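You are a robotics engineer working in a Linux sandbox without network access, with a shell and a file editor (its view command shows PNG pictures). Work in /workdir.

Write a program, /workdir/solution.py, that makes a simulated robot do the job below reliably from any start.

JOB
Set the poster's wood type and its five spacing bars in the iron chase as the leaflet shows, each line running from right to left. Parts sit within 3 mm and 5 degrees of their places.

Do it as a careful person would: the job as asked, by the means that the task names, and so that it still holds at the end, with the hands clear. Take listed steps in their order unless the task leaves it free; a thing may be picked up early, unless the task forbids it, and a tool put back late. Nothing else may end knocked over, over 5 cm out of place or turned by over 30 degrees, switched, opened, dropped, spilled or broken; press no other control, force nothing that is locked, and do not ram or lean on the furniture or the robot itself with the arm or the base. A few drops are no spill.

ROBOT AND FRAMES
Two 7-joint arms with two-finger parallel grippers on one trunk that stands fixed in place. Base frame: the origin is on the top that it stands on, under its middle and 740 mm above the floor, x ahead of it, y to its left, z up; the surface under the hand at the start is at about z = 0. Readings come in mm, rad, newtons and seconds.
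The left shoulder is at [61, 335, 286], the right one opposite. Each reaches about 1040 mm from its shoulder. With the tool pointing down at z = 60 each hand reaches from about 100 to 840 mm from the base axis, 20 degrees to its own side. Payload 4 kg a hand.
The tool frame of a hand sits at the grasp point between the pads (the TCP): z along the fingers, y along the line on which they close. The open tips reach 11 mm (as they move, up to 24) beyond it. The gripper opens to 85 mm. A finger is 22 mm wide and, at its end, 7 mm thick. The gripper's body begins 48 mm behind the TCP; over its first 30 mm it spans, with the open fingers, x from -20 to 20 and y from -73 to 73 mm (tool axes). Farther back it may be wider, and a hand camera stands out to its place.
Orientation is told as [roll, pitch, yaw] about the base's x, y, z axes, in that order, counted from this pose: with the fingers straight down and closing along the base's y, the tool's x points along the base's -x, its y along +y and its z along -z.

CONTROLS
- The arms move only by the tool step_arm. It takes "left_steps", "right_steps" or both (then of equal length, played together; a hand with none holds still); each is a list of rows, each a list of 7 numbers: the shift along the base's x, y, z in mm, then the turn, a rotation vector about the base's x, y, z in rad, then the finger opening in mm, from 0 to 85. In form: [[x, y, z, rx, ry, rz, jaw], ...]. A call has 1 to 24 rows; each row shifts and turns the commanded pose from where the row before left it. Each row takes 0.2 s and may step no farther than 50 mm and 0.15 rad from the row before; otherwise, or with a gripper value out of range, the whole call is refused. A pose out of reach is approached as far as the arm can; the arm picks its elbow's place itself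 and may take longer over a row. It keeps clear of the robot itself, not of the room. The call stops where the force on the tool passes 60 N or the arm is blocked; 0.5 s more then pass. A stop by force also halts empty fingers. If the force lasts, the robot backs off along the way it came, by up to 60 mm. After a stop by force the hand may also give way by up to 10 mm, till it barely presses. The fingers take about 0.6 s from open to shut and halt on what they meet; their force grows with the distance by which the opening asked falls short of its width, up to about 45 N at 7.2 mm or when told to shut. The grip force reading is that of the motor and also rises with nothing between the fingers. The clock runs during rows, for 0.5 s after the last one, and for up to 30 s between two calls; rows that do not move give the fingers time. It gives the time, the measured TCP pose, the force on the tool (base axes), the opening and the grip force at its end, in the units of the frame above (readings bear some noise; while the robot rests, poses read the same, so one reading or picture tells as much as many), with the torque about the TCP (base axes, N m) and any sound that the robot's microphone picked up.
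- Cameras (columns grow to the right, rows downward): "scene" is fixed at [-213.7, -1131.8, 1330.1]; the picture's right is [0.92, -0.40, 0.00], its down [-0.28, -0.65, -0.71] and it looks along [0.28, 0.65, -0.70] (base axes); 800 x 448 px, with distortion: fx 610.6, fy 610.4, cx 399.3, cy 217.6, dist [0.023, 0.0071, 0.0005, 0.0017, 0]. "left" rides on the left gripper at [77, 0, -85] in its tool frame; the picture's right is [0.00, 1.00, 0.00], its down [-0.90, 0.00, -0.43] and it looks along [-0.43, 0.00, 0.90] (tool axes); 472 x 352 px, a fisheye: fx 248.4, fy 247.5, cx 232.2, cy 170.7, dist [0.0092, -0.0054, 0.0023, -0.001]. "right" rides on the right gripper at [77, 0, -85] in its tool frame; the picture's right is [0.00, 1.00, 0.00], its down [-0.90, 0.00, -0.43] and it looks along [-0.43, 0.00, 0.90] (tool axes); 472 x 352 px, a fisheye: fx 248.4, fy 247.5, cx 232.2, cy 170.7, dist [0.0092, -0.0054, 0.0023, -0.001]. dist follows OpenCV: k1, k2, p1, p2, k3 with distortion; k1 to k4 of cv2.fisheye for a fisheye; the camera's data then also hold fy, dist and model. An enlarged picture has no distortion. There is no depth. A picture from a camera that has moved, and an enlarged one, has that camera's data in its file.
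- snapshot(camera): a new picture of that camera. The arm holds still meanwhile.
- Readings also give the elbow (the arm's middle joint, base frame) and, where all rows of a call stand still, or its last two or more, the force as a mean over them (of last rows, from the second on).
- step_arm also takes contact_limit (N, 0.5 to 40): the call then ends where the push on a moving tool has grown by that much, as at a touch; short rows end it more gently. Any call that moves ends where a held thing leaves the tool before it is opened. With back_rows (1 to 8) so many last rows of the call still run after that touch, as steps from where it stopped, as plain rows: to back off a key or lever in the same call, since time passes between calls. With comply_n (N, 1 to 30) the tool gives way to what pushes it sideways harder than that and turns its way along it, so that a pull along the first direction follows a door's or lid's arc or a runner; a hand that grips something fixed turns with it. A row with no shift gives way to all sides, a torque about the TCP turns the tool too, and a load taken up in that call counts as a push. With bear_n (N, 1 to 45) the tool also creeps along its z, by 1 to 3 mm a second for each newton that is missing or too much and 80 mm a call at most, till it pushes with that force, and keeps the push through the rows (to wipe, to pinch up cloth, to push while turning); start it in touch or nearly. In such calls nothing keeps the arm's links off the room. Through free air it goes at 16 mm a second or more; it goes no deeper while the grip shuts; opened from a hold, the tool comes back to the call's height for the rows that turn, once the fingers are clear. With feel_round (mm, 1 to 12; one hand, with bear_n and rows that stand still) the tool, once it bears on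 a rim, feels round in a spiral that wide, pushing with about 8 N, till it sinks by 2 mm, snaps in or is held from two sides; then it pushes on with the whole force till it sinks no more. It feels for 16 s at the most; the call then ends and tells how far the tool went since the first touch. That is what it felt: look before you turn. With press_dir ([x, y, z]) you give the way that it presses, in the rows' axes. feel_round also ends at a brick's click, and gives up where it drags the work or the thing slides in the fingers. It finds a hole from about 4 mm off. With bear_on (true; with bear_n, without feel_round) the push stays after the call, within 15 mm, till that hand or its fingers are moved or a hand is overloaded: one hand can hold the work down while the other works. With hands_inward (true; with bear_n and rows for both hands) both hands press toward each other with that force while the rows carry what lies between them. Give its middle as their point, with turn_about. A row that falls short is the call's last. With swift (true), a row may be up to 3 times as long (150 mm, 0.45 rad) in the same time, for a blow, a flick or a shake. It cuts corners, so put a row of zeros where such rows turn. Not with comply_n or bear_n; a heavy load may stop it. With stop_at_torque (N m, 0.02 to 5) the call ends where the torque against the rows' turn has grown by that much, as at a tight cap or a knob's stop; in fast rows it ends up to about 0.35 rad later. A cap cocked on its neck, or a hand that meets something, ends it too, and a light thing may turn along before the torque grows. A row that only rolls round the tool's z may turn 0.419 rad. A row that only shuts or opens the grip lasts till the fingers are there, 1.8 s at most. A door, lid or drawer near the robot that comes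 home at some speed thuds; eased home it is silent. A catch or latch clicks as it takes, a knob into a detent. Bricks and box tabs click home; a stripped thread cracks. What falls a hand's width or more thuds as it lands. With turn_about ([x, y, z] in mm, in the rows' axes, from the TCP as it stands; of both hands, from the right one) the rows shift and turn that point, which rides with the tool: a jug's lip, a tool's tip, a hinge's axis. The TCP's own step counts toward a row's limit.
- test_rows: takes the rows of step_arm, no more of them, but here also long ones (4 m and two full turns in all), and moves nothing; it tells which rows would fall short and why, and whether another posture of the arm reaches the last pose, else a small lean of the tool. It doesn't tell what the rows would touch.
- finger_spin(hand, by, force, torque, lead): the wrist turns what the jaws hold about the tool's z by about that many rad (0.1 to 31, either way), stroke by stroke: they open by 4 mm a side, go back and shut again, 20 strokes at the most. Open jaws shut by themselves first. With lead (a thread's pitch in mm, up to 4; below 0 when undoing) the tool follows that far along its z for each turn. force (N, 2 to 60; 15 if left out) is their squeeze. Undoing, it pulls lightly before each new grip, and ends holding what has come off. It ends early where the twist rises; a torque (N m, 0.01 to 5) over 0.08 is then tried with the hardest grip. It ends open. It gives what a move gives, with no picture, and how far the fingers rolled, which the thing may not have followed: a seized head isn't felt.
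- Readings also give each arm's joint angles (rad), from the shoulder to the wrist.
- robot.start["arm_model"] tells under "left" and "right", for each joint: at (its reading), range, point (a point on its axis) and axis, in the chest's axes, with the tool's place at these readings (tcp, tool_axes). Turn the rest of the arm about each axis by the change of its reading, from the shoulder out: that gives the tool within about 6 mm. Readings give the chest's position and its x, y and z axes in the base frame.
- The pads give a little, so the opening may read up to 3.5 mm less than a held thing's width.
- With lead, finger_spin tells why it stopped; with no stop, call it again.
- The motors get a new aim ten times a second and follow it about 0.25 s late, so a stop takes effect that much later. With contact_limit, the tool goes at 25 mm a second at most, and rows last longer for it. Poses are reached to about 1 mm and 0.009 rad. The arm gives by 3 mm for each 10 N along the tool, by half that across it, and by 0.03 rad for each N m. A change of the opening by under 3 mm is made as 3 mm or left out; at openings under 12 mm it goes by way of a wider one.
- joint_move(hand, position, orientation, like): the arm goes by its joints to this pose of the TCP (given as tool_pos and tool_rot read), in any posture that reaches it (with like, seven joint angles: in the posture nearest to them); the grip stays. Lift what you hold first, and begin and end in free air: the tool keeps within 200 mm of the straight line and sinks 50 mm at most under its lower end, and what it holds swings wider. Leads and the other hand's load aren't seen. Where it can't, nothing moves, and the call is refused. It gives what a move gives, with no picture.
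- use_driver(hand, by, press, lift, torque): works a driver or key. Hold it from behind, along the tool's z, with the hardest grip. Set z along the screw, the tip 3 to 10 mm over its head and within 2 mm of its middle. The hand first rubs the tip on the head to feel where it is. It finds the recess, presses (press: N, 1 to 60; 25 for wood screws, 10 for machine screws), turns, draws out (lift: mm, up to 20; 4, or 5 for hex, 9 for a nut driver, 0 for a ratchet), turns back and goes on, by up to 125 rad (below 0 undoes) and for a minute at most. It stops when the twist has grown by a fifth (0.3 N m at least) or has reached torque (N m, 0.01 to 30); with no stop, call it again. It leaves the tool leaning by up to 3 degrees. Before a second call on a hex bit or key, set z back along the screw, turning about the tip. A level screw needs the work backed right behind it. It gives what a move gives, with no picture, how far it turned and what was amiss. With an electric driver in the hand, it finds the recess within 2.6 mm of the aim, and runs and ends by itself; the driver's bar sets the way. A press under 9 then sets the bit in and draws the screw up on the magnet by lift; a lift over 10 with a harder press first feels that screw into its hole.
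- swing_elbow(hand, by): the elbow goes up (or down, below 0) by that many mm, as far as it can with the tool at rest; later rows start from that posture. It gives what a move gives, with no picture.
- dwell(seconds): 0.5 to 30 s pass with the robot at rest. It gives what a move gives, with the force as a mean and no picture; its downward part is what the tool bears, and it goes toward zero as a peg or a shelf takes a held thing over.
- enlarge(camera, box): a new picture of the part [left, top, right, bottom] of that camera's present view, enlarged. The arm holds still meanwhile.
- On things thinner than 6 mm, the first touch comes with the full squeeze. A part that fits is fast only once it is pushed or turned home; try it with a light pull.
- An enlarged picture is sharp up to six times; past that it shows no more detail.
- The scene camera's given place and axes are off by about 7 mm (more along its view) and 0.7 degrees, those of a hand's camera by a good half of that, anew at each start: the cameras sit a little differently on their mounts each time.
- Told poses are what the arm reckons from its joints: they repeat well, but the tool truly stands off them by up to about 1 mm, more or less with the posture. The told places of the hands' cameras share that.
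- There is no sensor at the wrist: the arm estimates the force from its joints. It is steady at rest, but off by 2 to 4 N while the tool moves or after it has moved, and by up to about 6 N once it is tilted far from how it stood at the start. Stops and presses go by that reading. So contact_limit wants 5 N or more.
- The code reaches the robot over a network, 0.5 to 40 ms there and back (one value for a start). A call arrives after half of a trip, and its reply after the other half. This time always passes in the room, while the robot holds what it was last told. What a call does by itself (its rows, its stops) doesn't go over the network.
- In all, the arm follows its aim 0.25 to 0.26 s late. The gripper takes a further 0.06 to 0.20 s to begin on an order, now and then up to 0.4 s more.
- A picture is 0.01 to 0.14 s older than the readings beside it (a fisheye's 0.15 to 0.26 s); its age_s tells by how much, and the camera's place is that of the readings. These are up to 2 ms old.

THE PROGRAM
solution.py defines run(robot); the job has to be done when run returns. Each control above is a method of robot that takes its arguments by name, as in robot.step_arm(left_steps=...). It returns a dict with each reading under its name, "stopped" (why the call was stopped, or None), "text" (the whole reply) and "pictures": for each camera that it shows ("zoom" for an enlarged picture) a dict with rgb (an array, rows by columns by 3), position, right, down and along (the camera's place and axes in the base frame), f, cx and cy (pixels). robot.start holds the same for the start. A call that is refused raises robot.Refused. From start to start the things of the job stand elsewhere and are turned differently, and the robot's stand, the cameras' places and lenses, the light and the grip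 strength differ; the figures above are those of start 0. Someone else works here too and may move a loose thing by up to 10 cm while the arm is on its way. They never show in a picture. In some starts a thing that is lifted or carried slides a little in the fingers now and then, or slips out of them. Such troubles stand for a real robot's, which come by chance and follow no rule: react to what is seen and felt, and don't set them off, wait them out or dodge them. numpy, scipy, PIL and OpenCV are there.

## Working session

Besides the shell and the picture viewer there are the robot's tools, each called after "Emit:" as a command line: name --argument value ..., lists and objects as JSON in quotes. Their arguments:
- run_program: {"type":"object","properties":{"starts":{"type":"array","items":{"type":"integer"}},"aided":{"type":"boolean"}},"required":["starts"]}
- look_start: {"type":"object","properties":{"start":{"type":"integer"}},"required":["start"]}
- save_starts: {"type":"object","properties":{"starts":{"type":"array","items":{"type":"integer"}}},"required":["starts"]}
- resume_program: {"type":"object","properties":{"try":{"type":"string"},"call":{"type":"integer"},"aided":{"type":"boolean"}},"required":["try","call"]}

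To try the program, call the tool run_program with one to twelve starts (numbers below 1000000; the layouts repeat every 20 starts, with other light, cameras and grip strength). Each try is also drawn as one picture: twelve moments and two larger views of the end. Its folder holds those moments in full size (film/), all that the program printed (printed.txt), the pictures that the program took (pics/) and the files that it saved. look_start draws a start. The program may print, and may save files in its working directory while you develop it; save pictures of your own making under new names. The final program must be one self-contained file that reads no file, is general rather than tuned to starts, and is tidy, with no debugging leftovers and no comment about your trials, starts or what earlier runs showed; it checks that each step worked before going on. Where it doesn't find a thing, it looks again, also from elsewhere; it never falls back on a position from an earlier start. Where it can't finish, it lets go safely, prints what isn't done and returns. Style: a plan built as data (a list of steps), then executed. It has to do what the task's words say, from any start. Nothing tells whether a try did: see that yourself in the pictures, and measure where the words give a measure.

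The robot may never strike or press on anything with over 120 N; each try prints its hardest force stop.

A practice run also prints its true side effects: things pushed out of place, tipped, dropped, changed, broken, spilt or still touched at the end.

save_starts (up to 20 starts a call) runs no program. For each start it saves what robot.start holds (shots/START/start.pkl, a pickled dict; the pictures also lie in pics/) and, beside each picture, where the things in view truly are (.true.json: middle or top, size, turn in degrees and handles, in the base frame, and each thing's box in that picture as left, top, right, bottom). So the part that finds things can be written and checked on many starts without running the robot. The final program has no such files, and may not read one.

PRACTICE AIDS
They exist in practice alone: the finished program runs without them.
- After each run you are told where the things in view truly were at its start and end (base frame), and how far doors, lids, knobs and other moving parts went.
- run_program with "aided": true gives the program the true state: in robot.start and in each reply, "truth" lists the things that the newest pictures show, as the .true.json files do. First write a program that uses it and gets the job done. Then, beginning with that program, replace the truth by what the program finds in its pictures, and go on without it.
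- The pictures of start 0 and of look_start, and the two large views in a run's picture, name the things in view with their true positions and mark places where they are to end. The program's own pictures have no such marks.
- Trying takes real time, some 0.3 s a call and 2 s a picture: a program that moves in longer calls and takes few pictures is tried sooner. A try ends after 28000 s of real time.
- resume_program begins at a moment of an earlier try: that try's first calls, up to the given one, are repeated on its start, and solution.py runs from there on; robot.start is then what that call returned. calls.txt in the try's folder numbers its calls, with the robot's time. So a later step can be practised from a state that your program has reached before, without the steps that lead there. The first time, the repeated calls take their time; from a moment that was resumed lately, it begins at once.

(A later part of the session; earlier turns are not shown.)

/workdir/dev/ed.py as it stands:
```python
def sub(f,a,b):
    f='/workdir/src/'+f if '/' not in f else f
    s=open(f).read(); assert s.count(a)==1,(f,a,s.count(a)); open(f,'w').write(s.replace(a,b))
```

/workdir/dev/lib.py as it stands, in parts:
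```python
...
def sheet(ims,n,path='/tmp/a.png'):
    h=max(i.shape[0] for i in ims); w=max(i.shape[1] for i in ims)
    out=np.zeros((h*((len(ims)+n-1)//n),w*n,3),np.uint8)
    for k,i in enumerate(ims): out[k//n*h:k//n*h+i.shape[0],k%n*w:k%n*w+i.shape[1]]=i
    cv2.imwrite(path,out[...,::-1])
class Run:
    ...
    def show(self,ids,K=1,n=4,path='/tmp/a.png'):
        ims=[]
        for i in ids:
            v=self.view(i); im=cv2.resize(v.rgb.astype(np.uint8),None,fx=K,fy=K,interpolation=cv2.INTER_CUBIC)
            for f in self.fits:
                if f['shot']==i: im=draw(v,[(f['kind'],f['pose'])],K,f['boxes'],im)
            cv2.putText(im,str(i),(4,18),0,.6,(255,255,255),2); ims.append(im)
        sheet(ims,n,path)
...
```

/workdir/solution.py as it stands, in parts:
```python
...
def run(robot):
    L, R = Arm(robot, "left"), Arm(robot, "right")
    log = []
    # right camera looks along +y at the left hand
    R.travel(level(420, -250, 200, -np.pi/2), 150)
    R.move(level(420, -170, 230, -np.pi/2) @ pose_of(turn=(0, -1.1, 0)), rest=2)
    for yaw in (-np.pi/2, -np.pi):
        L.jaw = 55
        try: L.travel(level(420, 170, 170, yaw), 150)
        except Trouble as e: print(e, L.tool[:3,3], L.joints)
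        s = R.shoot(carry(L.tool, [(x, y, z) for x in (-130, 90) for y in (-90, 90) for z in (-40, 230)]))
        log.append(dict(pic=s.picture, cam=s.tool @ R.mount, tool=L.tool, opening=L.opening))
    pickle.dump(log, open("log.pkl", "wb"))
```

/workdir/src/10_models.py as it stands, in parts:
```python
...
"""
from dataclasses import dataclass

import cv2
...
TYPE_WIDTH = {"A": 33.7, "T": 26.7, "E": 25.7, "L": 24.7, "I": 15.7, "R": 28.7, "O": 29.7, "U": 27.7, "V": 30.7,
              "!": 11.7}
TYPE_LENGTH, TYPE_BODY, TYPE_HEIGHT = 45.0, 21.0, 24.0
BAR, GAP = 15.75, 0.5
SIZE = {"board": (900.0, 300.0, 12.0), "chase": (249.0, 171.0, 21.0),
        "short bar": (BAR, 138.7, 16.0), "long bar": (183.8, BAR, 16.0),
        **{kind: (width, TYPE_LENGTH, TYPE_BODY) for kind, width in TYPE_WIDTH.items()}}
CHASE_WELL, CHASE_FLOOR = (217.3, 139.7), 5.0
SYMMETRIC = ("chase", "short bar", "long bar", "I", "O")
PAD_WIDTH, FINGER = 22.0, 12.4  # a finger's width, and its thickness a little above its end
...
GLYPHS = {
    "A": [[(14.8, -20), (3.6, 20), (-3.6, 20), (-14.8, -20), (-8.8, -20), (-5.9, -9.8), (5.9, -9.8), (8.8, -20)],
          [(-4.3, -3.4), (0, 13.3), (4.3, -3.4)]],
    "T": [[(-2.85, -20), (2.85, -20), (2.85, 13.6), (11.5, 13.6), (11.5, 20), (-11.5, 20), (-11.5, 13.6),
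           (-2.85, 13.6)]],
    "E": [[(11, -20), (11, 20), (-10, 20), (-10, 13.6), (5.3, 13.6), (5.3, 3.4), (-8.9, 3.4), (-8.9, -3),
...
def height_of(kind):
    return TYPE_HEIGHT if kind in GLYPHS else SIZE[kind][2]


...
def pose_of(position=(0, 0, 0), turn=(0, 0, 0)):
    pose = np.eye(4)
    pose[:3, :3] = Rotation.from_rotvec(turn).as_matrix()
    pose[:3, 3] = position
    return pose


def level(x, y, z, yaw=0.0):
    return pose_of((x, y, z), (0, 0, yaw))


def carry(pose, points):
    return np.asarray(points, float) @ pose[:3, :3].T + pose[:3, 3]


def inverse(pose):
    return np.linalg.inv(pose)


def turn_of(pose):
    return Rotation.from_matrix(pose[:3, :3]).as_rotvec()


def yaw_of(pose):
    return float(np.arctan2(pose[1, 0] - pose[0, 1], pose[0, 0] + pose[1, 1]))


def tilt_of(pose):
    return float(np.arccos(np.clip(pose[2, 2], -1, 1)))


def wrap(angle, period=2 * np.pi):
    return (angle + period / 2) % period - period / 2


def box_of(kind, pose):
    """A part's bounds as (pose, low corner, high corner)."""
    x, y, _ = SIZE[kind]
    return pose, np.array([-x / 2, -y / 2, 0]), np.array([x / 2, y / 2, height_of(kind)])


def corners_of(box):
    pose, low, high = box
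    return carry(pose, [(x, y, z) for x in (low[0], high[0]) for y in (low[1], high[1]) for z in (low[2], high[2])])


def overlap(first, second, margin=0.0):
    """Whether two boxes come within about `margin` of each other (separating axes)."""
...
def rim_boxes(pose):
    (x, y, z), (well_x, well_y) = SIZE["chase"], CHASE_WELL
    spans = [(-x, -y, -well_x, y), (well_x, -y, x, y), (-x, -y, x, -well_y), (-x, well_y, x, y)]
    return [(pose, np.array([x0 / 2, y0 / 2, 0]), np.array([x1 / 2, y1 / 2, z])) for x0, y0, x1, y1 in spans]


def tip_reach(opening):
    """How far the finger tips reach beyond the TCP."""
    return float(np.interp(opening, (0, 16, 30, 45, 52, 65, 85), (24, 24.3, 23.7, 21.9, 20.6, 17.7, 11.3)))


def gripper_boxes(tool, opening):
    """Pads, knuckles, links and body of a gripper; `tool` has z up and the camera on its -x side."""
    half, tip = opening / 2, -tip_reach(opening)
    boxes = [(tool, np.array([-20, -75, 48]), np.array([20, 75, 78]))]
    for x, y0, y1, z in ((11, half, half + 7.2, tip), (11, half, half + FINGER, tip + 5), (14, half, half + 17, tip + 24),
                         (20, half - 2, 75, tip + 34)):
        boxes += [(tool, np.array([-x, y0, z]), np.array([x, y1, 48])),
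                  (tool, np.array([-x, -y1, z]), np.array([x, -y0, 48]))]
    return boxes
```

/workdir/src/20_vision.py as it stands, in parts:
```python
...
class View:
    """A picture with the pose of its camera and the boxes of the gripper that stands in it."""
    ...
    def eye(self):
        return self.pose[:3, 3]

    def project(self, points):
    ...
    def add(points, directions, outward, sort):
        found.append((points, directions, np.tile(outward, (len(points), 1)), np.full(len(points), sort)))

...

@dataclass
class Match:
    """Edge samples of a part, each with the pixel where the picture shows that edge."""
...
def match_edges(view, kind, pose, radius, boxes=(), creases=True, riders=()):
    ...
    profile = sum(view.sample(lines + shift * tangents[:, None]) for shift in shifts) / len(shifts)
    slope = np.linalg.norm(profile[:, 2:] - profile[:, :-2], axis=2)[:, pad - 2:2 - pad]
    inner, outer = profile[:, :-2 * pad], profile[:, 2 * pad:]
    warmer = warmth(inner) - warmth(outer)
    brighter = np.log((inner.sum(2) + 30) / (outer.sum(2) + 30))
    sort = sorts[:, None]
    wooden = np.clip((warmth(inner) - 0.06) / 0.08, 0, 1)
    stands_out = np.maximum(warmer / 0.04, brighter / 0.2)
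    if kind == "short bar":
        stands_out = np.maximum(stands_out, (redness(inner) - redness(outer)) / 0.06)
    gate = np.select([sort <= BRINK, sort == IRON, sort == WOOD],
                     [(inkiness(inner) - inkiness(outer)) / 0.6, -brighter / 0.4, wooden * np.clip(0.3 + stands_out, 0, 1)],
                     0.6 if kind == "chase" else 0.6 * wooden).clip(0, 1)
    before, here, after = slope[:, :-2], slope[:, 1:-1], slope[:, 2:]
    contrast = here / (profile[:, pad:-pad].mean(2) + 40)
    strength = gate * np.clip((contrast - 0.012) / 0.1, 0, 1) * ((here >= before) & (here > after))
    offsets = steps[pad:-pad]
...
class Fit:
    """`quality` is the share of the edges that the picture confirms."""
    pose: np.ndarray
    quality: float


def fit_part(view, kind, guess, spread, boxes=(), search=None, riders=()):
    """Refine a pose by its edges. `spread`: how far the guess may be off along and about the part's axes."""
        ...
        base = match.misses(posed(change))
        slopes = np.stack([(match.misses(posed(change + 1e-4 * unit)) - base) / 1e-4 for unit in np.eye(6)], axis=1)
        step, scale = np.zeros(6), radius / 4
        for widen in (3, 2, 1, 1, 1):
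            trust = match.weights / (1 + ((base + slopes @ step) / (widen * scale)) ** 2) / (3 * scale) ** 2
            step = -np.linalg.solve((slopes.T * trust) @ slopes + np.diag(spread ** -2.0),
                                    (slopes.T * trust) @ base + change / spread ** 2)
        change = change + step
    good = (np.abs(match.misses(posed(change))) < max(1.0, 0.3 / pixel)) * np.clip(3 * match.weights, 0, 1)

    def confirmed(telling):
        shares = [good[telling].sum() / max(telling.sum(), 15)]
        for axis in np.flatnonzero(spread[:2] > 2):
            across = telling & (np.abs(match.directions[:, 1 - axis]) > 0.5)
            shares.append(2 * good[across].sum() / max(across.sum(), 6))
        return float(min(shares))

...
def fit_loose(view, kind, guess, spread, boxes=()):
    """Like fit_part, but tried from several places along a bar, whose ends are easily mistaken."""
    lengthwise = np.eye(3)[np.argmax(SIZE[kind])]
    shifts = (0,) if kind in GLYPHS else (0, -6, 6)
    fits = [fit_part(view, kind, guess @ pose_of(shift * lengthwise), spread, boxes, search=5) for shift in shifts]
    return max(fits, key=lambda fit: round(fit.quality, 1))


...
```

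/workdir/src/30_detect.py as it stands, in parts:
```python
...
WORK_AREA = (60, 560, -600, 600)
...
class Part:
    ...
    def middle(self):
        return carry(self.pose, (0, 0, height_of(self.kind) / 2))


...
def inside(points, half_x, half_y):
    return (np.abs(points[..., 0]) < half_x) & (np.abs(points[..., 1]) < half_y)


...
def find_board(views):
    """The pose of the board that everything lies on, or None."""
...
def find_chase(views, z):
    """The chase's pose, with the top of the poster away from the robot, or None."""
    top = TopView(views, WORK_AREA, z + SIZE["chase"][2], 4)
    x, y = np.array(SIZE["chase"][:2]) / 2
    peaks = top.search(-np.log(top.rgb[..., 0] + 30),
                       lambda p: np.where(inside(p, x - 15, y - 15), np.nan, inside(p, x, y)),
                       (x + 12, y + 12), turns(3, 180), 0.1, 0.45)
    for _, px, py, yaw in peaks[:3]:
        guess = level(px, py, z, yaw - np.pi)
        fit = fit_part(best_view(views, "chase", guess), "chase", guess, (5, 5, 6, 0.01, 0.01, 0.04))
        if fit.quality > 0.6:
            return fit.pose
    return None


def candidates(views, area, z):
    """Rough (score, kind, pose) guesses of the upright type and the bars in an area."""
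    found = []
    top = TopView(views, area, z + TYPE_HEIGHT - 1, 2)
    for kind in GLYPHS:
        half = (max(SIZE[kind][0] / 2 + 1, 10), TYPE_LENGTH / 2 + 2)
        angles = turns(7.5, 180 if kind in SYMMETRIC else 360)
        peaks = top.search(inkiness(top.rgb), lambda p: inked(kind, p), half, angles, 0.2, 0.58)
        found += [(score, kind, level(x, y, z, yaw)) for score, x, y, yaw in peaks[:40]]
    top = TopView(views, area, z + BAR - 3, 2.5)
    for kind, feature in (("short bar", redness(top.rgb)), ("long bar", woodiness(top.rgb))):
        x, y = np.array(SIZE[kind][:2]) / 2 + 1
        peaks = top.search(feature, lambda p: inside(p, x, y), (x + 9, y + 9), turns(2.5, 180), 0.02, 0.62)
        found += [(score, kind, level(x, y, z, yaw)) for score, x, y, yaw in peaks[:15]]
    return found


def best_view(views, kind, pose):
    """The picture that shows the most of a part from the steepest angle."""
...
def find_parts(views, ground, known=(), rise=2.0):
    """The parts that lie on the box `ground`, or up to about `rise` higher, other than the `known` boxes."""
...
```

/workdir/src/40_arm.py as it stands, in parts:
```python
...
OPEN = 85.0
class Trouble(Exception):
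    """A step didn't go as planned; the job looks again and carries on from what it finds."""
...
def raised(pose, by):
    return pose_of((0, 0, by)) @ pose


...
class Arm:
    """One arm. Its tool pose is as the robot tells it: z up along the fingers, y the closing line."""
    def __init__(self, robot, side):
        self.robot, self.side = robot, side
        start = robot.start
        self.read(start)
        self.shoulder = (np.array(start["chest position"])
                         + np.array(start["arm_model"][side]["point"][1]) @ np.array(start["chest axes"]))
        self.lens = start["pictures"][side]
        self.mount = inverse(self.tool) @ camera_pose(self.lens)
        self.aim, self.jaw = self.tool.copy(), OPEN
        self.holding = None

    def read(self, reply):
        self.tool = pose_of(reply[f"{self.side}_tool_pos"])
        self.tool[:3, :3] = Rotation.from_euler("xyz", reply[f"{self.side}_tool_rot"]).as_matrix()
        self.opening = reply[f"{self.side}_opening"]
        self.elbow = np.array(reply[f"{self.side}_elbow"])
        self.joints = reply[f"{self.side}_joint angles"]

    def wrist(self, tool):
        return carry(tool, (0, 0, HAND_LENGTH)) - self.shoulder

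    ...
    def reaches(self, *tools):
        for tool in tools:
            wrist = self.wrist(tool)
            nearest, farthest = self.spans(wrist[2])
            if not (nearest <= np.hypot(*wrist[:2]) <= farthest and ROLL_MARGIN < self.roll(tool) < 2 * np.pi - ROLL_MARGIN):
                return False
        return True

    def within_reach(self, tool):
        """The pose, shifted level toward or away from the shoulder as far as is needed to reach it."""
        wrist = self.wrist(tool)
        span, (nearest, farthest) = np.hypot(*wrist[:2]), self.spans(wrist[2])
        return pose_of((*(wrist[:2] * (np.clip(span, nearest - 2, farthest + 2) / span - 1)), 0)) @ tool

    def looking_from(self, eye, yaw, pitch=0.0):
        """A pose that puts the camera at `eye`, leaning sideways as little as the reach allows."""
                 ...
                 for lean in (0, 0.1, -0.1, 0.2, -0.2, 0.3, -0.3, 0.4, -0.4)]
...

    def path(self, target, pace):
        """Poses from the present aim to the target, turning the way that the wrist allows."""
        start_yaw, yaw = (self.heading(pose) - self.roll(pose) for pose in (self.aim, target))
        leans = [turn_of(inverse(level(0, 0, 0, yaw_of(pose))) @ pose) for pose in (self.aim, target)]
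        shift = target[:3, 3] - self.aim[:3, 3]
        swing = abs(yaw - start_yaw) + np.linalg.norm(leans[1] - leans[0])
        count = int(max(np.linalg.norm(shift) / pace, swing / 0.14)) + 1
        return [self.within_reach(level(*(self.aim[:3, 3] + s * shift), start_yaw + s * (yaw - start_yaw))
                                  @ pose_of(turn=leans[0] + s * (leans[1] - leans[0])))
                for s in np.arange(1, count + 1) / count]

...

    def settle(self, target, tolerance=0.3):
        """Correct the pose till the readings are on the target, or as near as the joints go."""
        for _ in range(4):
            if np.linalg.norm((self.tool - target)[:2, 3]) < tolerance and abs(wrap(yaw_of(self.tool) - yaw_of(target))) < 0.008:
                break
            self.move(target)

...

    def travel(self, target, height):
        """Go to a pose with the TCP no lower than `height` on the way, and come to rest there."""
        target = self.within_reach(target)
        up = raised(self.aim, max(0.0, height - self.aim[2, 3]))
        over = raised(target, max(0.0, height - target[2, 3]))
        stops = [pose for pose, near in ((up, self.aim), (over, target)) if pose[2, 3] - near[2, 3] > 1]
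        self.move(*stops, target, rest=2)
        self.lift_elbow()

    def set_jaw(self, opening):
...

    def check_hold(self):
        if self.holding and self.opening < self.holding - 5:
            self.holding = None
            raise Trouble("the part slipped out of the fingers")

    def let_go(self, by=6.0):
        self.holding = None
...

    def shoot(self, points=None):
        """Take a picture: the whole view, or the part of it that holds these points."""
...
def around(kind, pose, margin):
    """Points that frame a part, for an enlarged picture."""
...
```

Emit:
run_program --starts '[0]'

```text
start 0: the program ran to its end; ended at 10 s after 6 calls; force stops 0; side effects: none; picture: runs/022_start0/film.png
truly, at the start (base frame, mm): iron type chase middle [260.0, 128.0, 23.0], turned -90.0 degrees; short spacing bar middle [285.0, 296.0, 20.0], turned -90.0 degrees; short spacing bar middle [285.0, -152.0, 20.0], turned -90.0 degrees; long spacing bar middle [385.0, 128.0, 20.0], turned -90.0 degrees; long spacing bar middle [433.0, 128.0, 20.0], turned -90.0 degrees; long spacing bar middle [180.0, -272.0, 20.0], turned -90.0 degrees; letter a block middle [250.0, -285.0, 24.0], turned -90.0 degrees; letter t block middle [327.0, 431.0, 24.0], turned -90.0 degrees; letter e block middle [327.0, 363.0, 24.0], turned -90.0 degrees; letter l block middle [250.0, -217.0, 24.0], turned -90.0 degrees; letter i block middle [404.0, -285.0, 24.0], turned -90.0 degrees; letter e block middle [250.0, 431.0, 24.0], turned -90.0 degrees; letter r block middle [250.0, 363.0, 24.0], turned -90.0 degrees; letter o block middle [327.0, -217.0, 24.0], turned -90.0 degrees; letter u block middle [404.0, 363.0, 24.0], turned -90.0 degrees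; letter v block middle [250.0, -353.0, 24.0], turned -90.0 degrees
truly, at the end (base frame, mm): iron type chase middle [260.0, 128.0, 23.0], turned -90.0 degrees; short spacing bar middle [285.0, 296.0, 20.0], turned -90.0 degrees; short spacing bar middle [285.0, -152.0, 20.0], turned -90.0 degrees; long spacing bar middle [385.0, 128.0, 20.0], turned -90.0 degrees; long spacing bar middle [433.0, 128.0, 20.0], turned -90.0 degrees; long spacing bar middle [180.0, -272.0, 20.0], turned -90.0 degrees; letter a block middle [250.0, -285.0, 24.0], turned -90.0 degrees; letter t block middle [327.0, 431.0, 24.0], turned -90.0 degrees; letter e block middle [327.0, 363.0, 24.0], turned -90.0 degrees; letter l block middle [250.0, -217.0, 24.0], turned -90.0 degrees; letter i block middle [404.0, -285.0, 24.0], turned -90.0 degrees; letter e block middle [250.0, 431.0, 24.0], turned -90.0 degrees; letter r block middle [250.0, 363.0, 24.0], turned -90.0 degrees; letter o block middle [327.0, -217.0, 24.0], turned -90.0 degrees; letter u block middle [404.0, 363.0, 24.0], turned -90.0 degrees; letter v block middle [250.0, -353.0, 24.0], turned -90.0 degrees
the left arm didn't get there: it fell short [420.6 187.9 178.6] [0.468, 0.339, 0.126, 1.901, -0.056, 0.904, -1.983]
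the left arm didn't get there: it fell short [420.5 186.1 177.4] [0.443, 0.342, 0.089, 1.901, -0.04, 0.901, -1.836]
```

```bash
cd /workdir; cat > dev/hand.py <<'EOF'
exec(open('/workdir/dev/lib.py').read())
log=pickle.load(open(glob.glob('/workdir/runs/022*/log.pkl')[0],'rb')); ims=[]
for l in log:
    v=View(l['pic'],l['cam']); K=2; im=cv2.resize(v.rgb.astype(np.uint8),None,fx=K,fy=K,interpolation=cv2.INTER_CUBIC)
    im=np.clip(255*(im/255.)**.6,0,255).astype(np.uint8)
    for b in gripper_boxes(l['tool'],l['opening']):
        c=(v.project(corners_of(b))+.5)*K
        for i in range(8):
            for j in (1,2,4):
                if not i&j: cv2.line(im,tuple(c[i].astype(int).tolist()),tuple(c[i|j].astype(int).tolist()),(0,255,0),1)
    ax=0 if abs(l['tool'][0,0])>.7 else 1
    for a in range(-120,81,20):
        for z in range(0,221,20):
            p=np.zeros(3); p[ax]=a; p[2]=z
            u=(v.project(carry(l['tool'],p))+.5)*K; cv2.circle(im,tuple(u.astype(int).tolist()),3 if a%100==0 and z%100==0 else 1,(255,0,0),-1)
    ims.append(im)
sheet(ims,2)
EOF
python3 dev/hand.py
```

```text
(no output)
```

View /tmp/a.png

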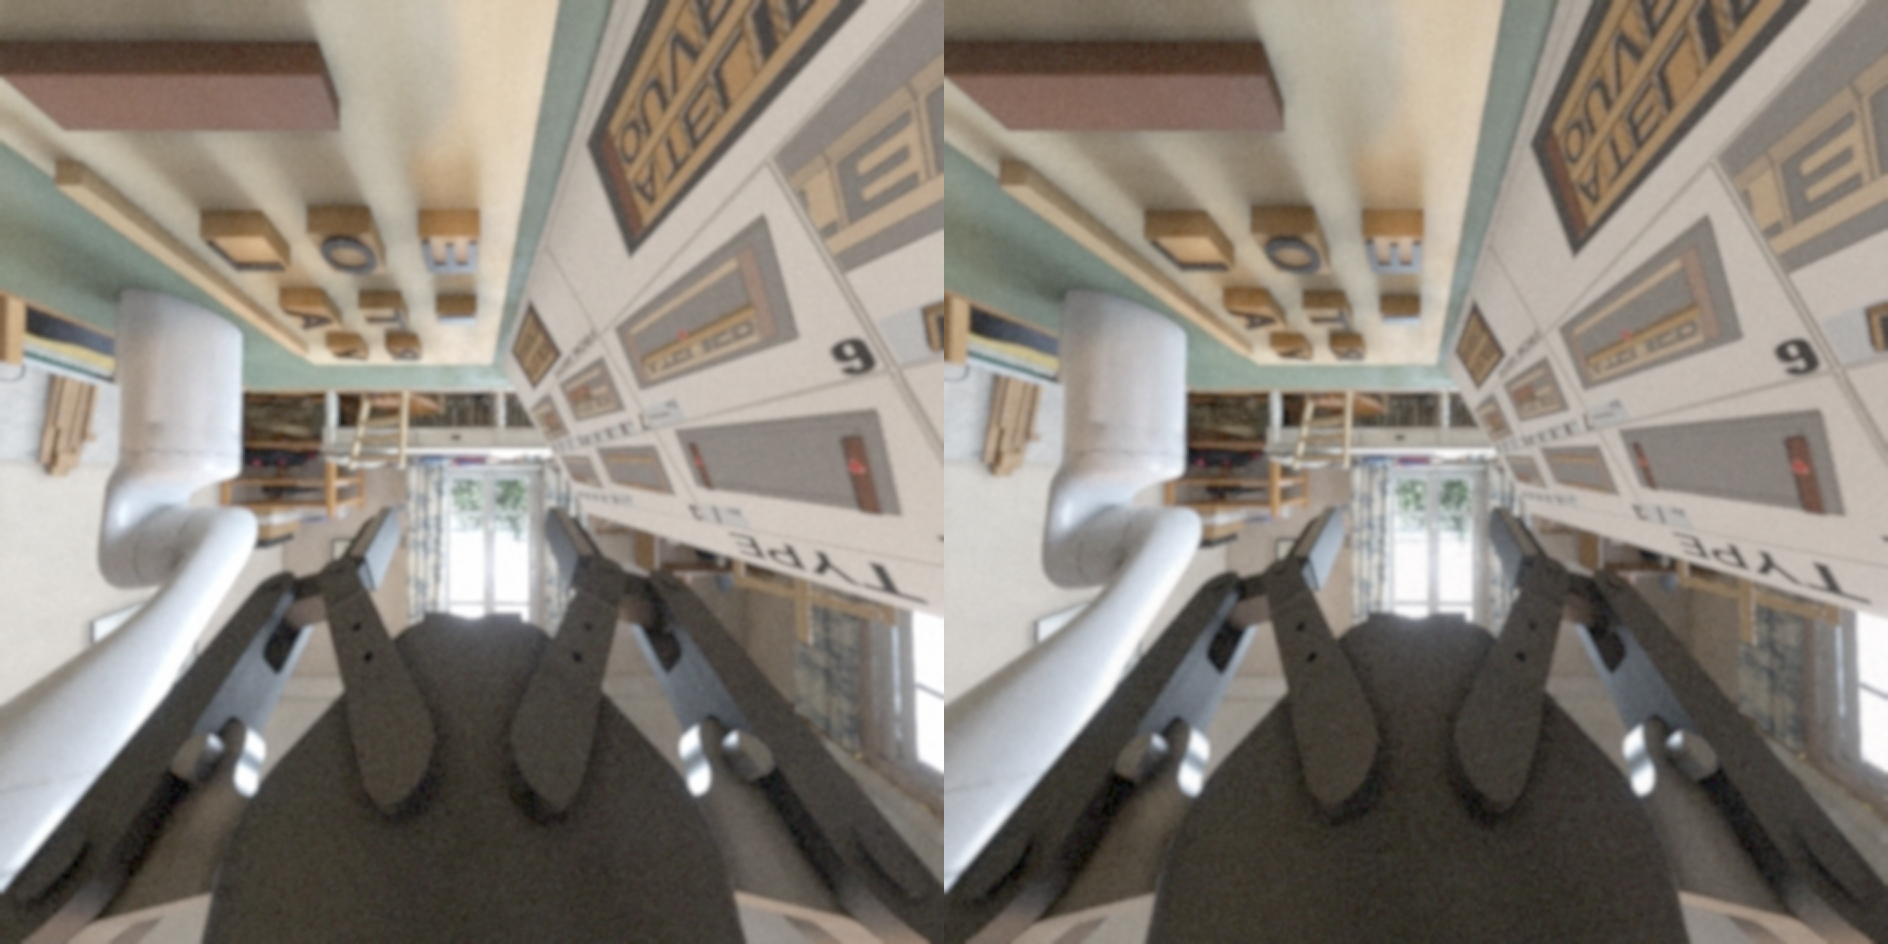

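```bash
cd /workdir; sed -i 's/R.move(level(420, -170, 230, -np.pi\/2) @ pose_of(turn=(0, -1.1, 0)), rest=2)/R.move(level(380, -60, 330, -np.pi\/2) @ pose_of(turn=(0, 1.7, 0)), rest=2)/; s/level(420, -250, 200/level(380, -200, 300/; s/level(420, 170, 170, yaw)/level(380, 200, 170, yaw)/' solution.py; tail -16 solution.py; sed -i 's/022/023/' dev/hand.py
```

```text
import pickle
def run(robot):
    L, R = Arm(robot, "left"), Arm(robot, "right")
    log = []
    # right camera looks along +y at the left hand
    R.travel(level(380, -200, 300, -np.pi/2), 150)
    R.move(level(380, -60, 330, -np.pi/2) @ pose_of(turn=(0, 1.7, 0)), rest=2)
    for yaw in (-np.pi/2, -np.pi):
        L.jaw = 55
        try: L.travel(level(380, 200, 170, yaw), 150)
        except Trouble as e: print(e, L.tool[:3,3], L.joints)
        s = R.shoot(carry(L.tool, [(x, y, z) for x in (-130, 90) for y in (-90, 90) for z in (-40, 230)]))
        log.append(dict(pic=s.picture, cam=s.tool @ R.mount, tool=L.tool, opening=L.opening))
    pickle.dump(log, open("log.pkl", "wb"))
```

View /workdir/start0/pics/000_scene.png

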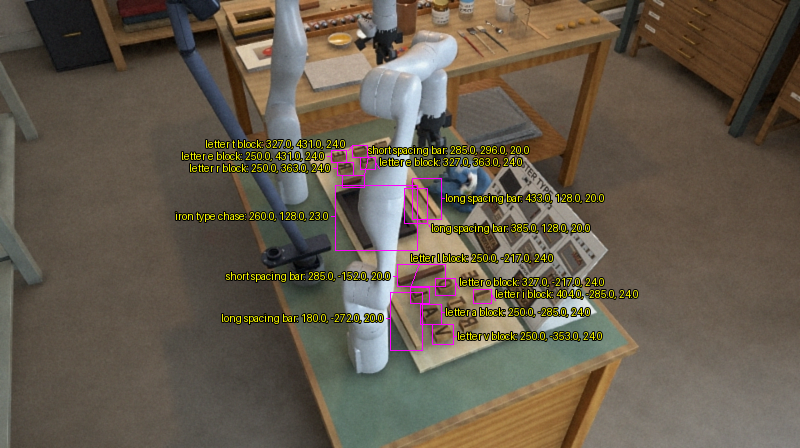

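Emit:
run_program --starts '[0]'

```text
start 0: the program ran to its end; ended at 13 s after 6 calls; force stops 0; side effects: none; picture: runs/023_start0/film.png
truly, at the start (base frame, mm): iron type chase middle [260.0, 128.0, 23.0], turned -90.0 degrees; short spacing bar middle [285.0, 296.0, 20.0], turned -90.0 degrees; short spacing bar middle [285.0, -152.0, 20.0], turned -90.0 degrees; long spacing bar middle [385.0, 128.0, 20.0], turned -90.0 degrees; long spacing bar middle [433.0, 128.0, 20.0], turned -90.0 degrees; long spacing bar middle [180.0, -272.0, 20.0], turned -90.0 degrees; letter a block middle [250.0, -285.0, 24.0], turned -90.0 degrees; letter t block middle [327.0, 431.0, 24.0], turned -90.0 degrees; letter e block middle [327.0, 363.0, 24.0], turned -90.0 degrees; letter l block middle [250.0, -217.0, 24.0], turned -90.0 degrees; letter i block middle [404.0, -285.0, 24.0], turned -90.0 degrees; letter e block middle [250.0, 431.0, 24.0], turned -90.0 degrees; letter r block middle [250.0, 363.0, 24.0], turned -90.0 degrees; letter o block middle [327.0, -217.0, 24.0], turned -90.0 degrees; letter u block middle [404.0, 363.0, 24.0], turned -90.0 degrees; letter v block middle [250.0, -353.0, 24.0], turned -90.0 degrees
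truly, at the end (base frame, mm): iron type chase middle [260.0, 128.0, 23.0], turned -90.0 degrees; short spacing bar middle [285.0, 296.0, 20.0], turned -90.0 degrees; short spacing bar middle [285.0, -152.0, 20.0], turned -90.0 degrees; long spacing bar middle [385.0, 128.0, 20.0], turned -90.0 degrees; long spacing bar middle [433.0, 128.0, 20.0], turned -90.0 degrees; long spacing bar middle [180.0, -272.0, 20.0], turned -90.0 degrees; letter a block middle [250.0, -285.0, 24.0], turned -90.0 degrees; letter t block middle [327.0, 431.0, 24.0], turned -90.0 degrees; letter e block middle [327.0, 363.0, 24.0], turned -90.0 degrees; letter l block middle [250.0, -217.0, 24.0], turned -90.0 degrees; letter i block middle [404.0, -285.0, 24.0], turned -90.0 degrees; letter e block middle [250.0, 431.0, 24.0], turned -90.0 degrees; letter r block middle [250.0, 363.0, 24.0], turned -90.0 degrees; letter o block middle [327.0, -217.0, 24.0], turned -90.0 degrees; letter u block middle [404.0, 363.0, 24.0], turned -90.0 degrees; letter v block middle [250.0, -353.0, 24.0], turned -90.0 degrees
```

```bash
cd /workdir; python3 dev/hand.py
```

```text
(no output)
```

View /tmp/a.png

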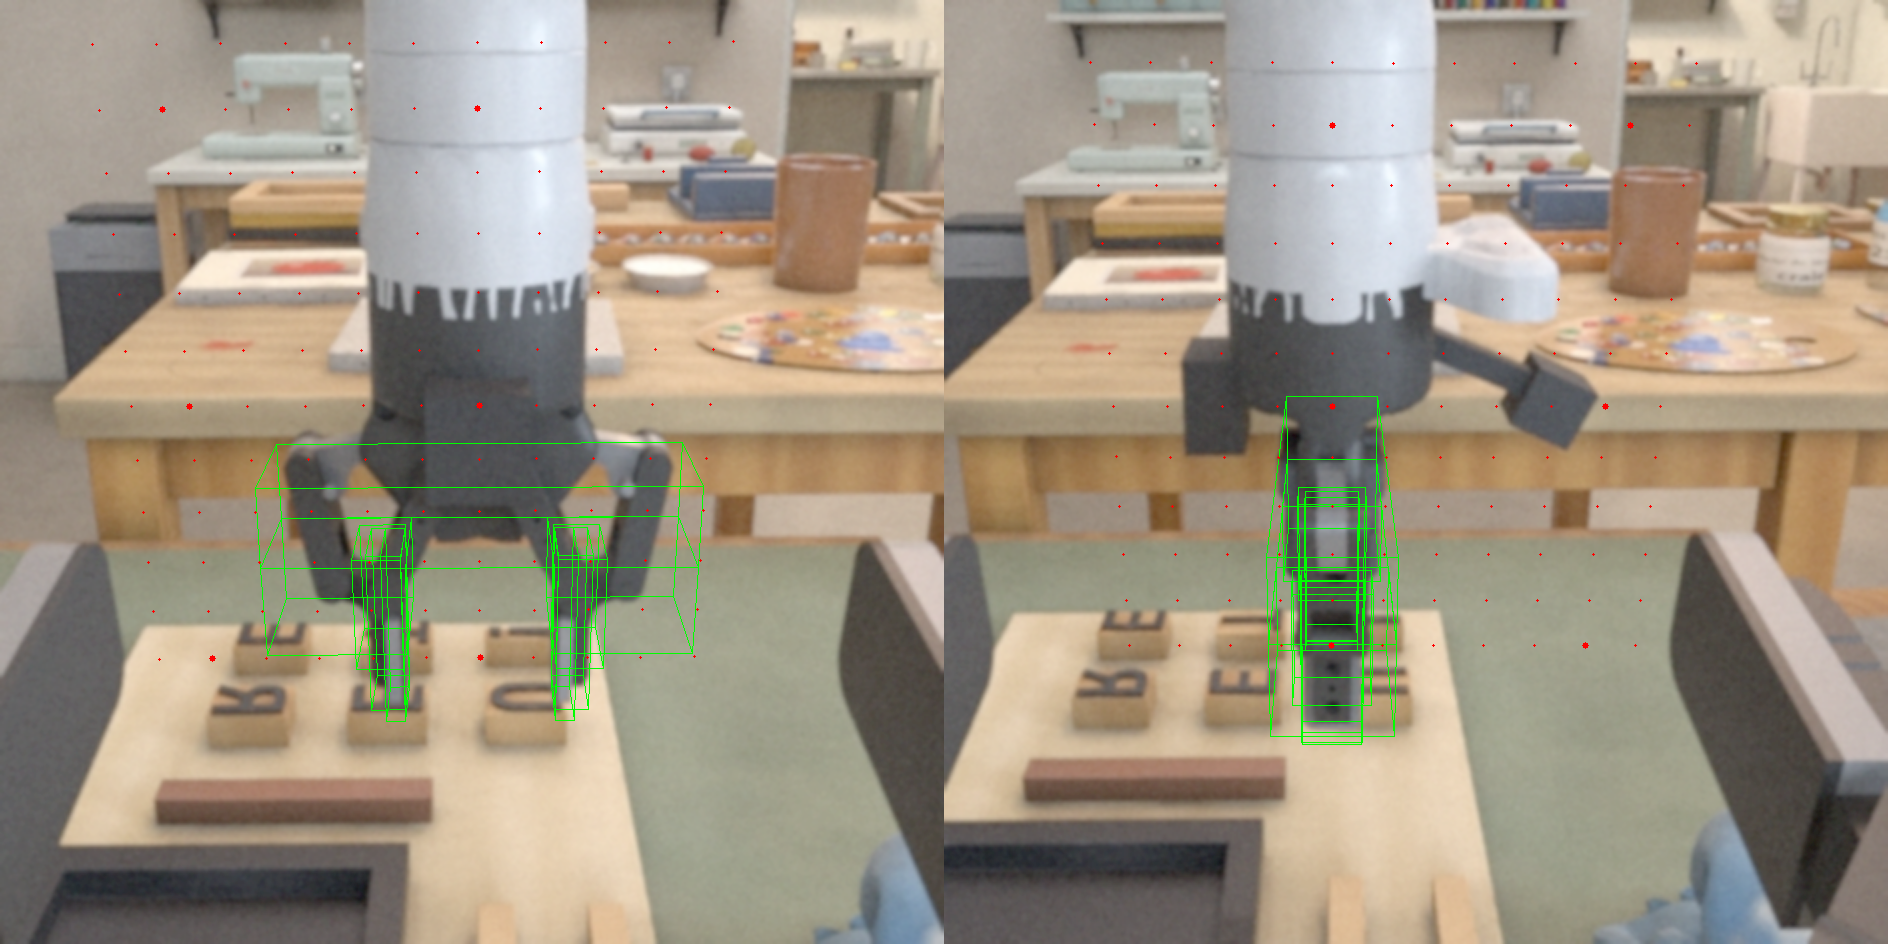

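```bash
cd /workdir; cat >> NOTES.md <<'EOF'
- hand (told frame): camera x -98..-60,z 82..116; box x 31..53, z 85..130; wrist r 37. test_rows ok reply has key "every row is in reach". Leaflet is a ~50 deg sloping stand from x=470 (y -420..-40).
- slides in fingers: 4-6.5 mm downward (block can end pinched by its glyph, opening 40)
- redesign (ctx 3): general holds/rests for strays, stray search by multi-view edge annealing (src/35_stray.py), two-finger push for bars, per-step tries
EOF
cp -r src /tmp/src_v1
python3 - <<'EOF'
exec(open('dev/ed.py').read())
sub('10_models.py','''    return boxes
''','''    return boxes


def wrist_boxes(tool):
    """The wrist and the camera, which matter where the hand leans."""
    return [(tool, np.array([-40, -46, 78]), np.array([56, 46, 310])),
            (tool, np.array([-98, -20, 80]), np.array([-40, 20, 175]))]
''')
sub('20_vision.py','''    """Like fit_part, but tried from several places along a bar, whose ends are easily mistaken."""
    lengthwise = np.eye(3)[np.argmax(SIZE[kind])]
    shifts = (0,) if kind in GLYPHS else (0, -6, 6)
    fits = [fit_part(view, kind, guess @ pose_of(shift * lengthwise), spread, boxes, search=5) for shift in shifts]
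''','''    """Like fit_part, but tried from several places: a bar's ends and the chase's rims are easily mistaken."""
    if kind == "chase":
        shifts = [(x, y, 0) for x in (0, -9, 9) for y in (0, -9, 9)]
    else:
        shifts = np.outer((0,) if kind in GLYPHS else (0, -6, 6), np.eye(3)[np.argmax(SIZE[kind])])
    fits = [fit_part(view, kind, guess @ pose_of(shift), spread, boxes, search=5) for shift in shifts]
''')
sub('20_vision.py','max(1.0, 0.3 / pixel)','max(1.0, 0.42 / pixel)')
sub('30_detect.py','''        fit = fit_part(best_view(views, "chase", guess), "chase", guess, (5, 5, 6, 0.01, 0.01, 0.04))''','''        fit = fit_loose(best_view(views, "chase", guess), "chase", guess, (5, 5, 6, 0.01, 0.01, 0.04))''')
sub('30_detect.py','''    pose: np.ndarray

    @property
    def box''','''    pose: np.ndarray
    searched: bool = False      # located from several close views

    @property
    def box''')
s=open('src/40_arm.py').read()
i=s.index('    def path('); j=s.index('    def settle(')
s=s[:i]+'''    def path(self, start, target, pace, turn_step):
        """Poses from the start to the target, turning the way that the wrist allows."""
        start_yaw, yaw = (self.heading(pose) - self.roll(pose) for pose in (start, target))
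        leans = [turn_of(inverse(level(0, 0, 0, yaw_of(pose))) @ pose) for pose in (start, target)]
        shift = target[:3, 3] - start[:3, 3]
        swing = abs(yaw - start_yaw) + np.linalg.norm(leans[1] - leans[0])
        count = int(max(np.linalg.norm(shift) / pace, swing / turn_step)) + 1
        return [self.within_reach(level(*(start[:3, 3] + s * shift), start_yaw + s * (yaw - start_yaw))
                                  @ pose_of(turn=leans[0] + s * (leans[1] - leans[0])))
                for s in np.arange(1, count + 1) / count]

    def rows_through(self, targets, pace, turn_step=0.14):
        """The rows that lead from the present aim through the targets, and the pose that they end in."""
        rows, aim = [], self.aim
        for target in targets:
            for pose in self.path(aim, target, pace, turn_step):
                shift, turn = pose[:3, 3] - aim[:3, 3], turn_of(pose @ inverse(aim))
                pieces = int(np.linalg.norm(shift) / (pace + 14)) + 1
                rows += [[float(v) for v in (*shift / pieces, *turn / pieces, self.jaw)]] * pieces
                aim = pose
        return rows, aim

    def can_follow(self, *targets):
        """Ask the robot whether the arm, as it stands, could go through these poses."""
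        rows, _ = self.rows_through(targets, 200, 0.7)
        try:
            return len(rows) <= 24 and "every row is in reach" in self.robot.test_rows(**{f"{self.side}_steps": rows})["text"]
        except self.robot.Refused:
            return False

    def send(self, rows, **options):
        reply = self.robot.step_arm(**{f"{self.side}_steps": rows}, **options)
        self.read(reply)
        return reply

    def move(self, *targets, pace=35.0, touch=None, rest=0, again=True):
        """Go through the targets. False where a touch of `touch` newtons ended the move."""
        rows, self.aim = self.rows_through(targets, pace)
        rows += [[0] * 6 + [self.jaw]] * rest
        stopped = None
        while rows and not stopped:
            stopped = self.send(rows[:24], **({"contact_limit": touch} if touch else {}))["stopped"]
            rows = rows[24:]
        miss = self.tool[:3, 3] - self.aim[:3, 3]
        twist = turn_of(self.tool @ inverse(self.aim))
        arrived = not stopped and np.linalg.norm(miss) < 3 and np.linalg.norm(twist) < 0.03
        if arrived:
            self.aim[:3, :3] = pose_of(turn=0.3 * twist)[:3, :3] @ self.aim[:3, :3]
            self.aim[:3, 3] += 0.35 * miss
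        else:
            self.aim = self.tool.copy()
        self.check_hold()
        if arrived or touch:
            return arrived
        if again and not stopped:
            return self.move(targets[-1], pace=min(pace, 15), rest=2, again=False)
        self.cramped = not stopped
        raise Trouble(f"the {self.side} arm didn't get there: {stopped or 'it fell short'}")

'''+s[j:]
open('src/40_arm.py','w').write(s)
sub('40_arm.py','''        self.holding = None

    def read''','''        self.holding = None         # the grip by which it holds a part
        self.cramped = False
        self.home = {key: start[f"{side}_{name}"]
                     for key, name in (("position", "tool_pos"), ("orientation", "tool_rot"), ("like", "joint angles"))}

    def read''')
sub('40_arm.py','''        self.joints = reply[f"{self.side}_joint angles"]
''','')
sub('40_arm.py','''    def travel(self, target, height):
        """Go to a pose with the TCP no lower than `height` on the way, and come to rest there."""
        target = self.within_reach(target)
        up = raised(self.aim, max(0.0, height - self.aim[2, 3]))
        over = raised(target, max(0.0, height - target[2, 3]))
''','''    def unwind(self):
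        """Go back to the posture that the arm began in, after it got into one that cramps it."""
        self.cramped = False
        try:
            self.read(self.robot.joint_move(hand=self.side, **self.home))
        except self.robot.Refused:
            return
        self.aim = self.tool.copy()

    def travel(self, target, height):
        """Go to a pose with the TCP no lower than `height` on the way, and come to rest there."""
        target = self.within_reach(target)
        up, over = at_least(self.aim, height), at_least(target, height)
''')
sub('40_arm.py','''@dataclass
class Shot:''','''def at_least(pose, height):
    return raised(pose, max(0.0, height - pose[2, 3]))


@dataclass
class Shot:''')
sub('40_arm.py','if self.holding and self.opening < self.holding - 5:','if self.holding and self.opening < self.jaw + 1.5:')
EOF
cat > src/50_job.py <<'EOF'
# ---------------------------------------------------------------- the plan


@dataclass(eq=False)
class Step:
    """One part and its place in the chase. `toward` points to where it is to close up."""
    kind: str
    x: float
    y: float
    toward: tuple
    bias: float = 0.0           # type keeps a little to the right, to leave room for the line's last block

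    def __str__(self):
        return f"{self.kind} at ({self.x:.0f}, {self.y:.0f})"

    @property
    def slot(self):
        return level(self.x, self.y, CHASE_FLOOR)


def line_of_type(text, y):
    """The blocks of one line, from right to left."""
    steps, edge = [], SIZE["long bar"][0] / 2
    for index, kind in enumerate(text):
        steps.append(Step(kind, edge - TYPE_WIDTH[kind] / 2, y, (1, 0), 0.3 + 0.15 * index))
        edge -= TYPE_WIDTH[kind] + GAP
    return steps


SIDE_X, END_Y = (np.array(CHASE_WELL) - BAR) / 2 - GAP
LINE_Y = END_Y / 2
PLAN = [
    Step("short bar", SIDE_X, 0, (1, 0)),
    Step("short bar", -SIDE_X, 0, (-1, 0)),
    Step("long bar", 0, END_Y, (0, 1)),
    Step("long bar", 0, -END_Y, (0, -1)),
    *line_of_type("ATELIER", LINE_Y),
    Step("long bar", 0, 0, (0, 1)),
    *line_of_type("OUVERT!", -LINE_Y),
]

# ---------------------------------------------------------------- what is known of the bench

TYPE_DEPTH, BAR_DEPTH = 8.5, 11.0   # how far the tips reach down a part's sides when it is set
STANDOFF = 17.0                 # room for a finger between a bar and its place
CLEARANCE = 10.0                # between a carried part and the tops of the rest


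@dataclass
class Grip:
    """A hold on a part: the tool's pose in the part's frame, and the width between the pads."""
    arm: Arm
    kind: str
    hold: np.ndarray
    width: float


def hold_for(kind, axis, sign, depth, shift=0.0, lean=0.0, up=(0, 0, 1)):
    """A hold that closes along one of the part's axes, from as near to `up` as that allows, then leaned."""
    half = np.array(SIZE[kind]) / 2
    if axis == 2:
        half[2] = height_of(kind) / 2
    closing = sign * np.eye(3)[axis]
    side = np.cross(closing, up) / np.linalg.norm(np.cross(closing, up))
    tool = pose_of(half * (0, 0, 1) + shift * sign * side)
    tool[:3, :3] = np.column_stack([side, closing, np.cross(side, closing)]) @ pose_of(turn=(0, lean, 0))[:3, :3]
    surface = np.min(half / np.maximum(np.abs(tool[:3, 2]), 1e-6))
    return tool @ pose_of((0, 0, surface - depth + tip_reach(2 * half[axis]))), 2 * half[axis]


def rests_of(kind):
    """The ways to put a part down on a level top: upright, then type also on its sides and ends."""
    turns = [(0, 0, 0)] + ([(0, 1, 0), (0, -1, 0), (1, 0, 0), (-1, 0, 0)] if kind in GLYPHS else [])
    poses = [pose_of(turn=np.array(turn) * np.pi / 2) @ pose_of((0, 0, -height_of(kind) / 2)) for turn in turns]
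    return [raised(pose, -corners_of(box_of(kind, pose))[:, 2].min()) for pose in poses]


class Bench:
    """Where everything is, and what room that leaves for a hand."""

    def __init__(self):
        self.chase = None
        self.board = None
        self.loose = []
        self.placed = {}            # step -> pose in the chase's frame

    @property
    def board_z(self):
        return self.chase[2, 3]

    @property
    def ground(self):
        return Part("board", level(*self.board[:2, 3], self.board_z - SIZE["board"][2], yaw_of(self.board)))

    def parts(self):
        return [Part(step.kind, self.chase @ pose) for step, pose in self.placed.items()] + self.loose

    def chase_boxes(self, without=None):
        return rim_boxes(self.chase) + [box_of(step.kind, self.chase @ pose) for step, pose in self.placed.items()
                                        if step is not without]

    def boxes(self, without=None):
        return self.chase_boxes() + [part.box for part in self.loose if part is not without]

    def solids(self, without=None):
        """All boxes, with the chase's floor, the board and the bench top under them."""
        _, low, high = box_of("chase", self.chase)
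        return self.boxes(without) + [(self.chase, low, np.r_[high[:2], CHASE_FLOOR]), self.ground.box,
                                      (self.ground.pose, np.array([-900, -600, -30]), np.array([900, 600, 0]))]

    def missing(self):
        """The kinds of the parts that are neither set nor known to lie anywhere."""
        return list(Counter(step.kind for step in PLAN) - Counter(part.kind for part in self.parts()))

    def stands_on_board(self, part):
        in_chase = inside(carry(inverse(self.chase), part.middle), *np.array(CHASE_WELL) / 2)
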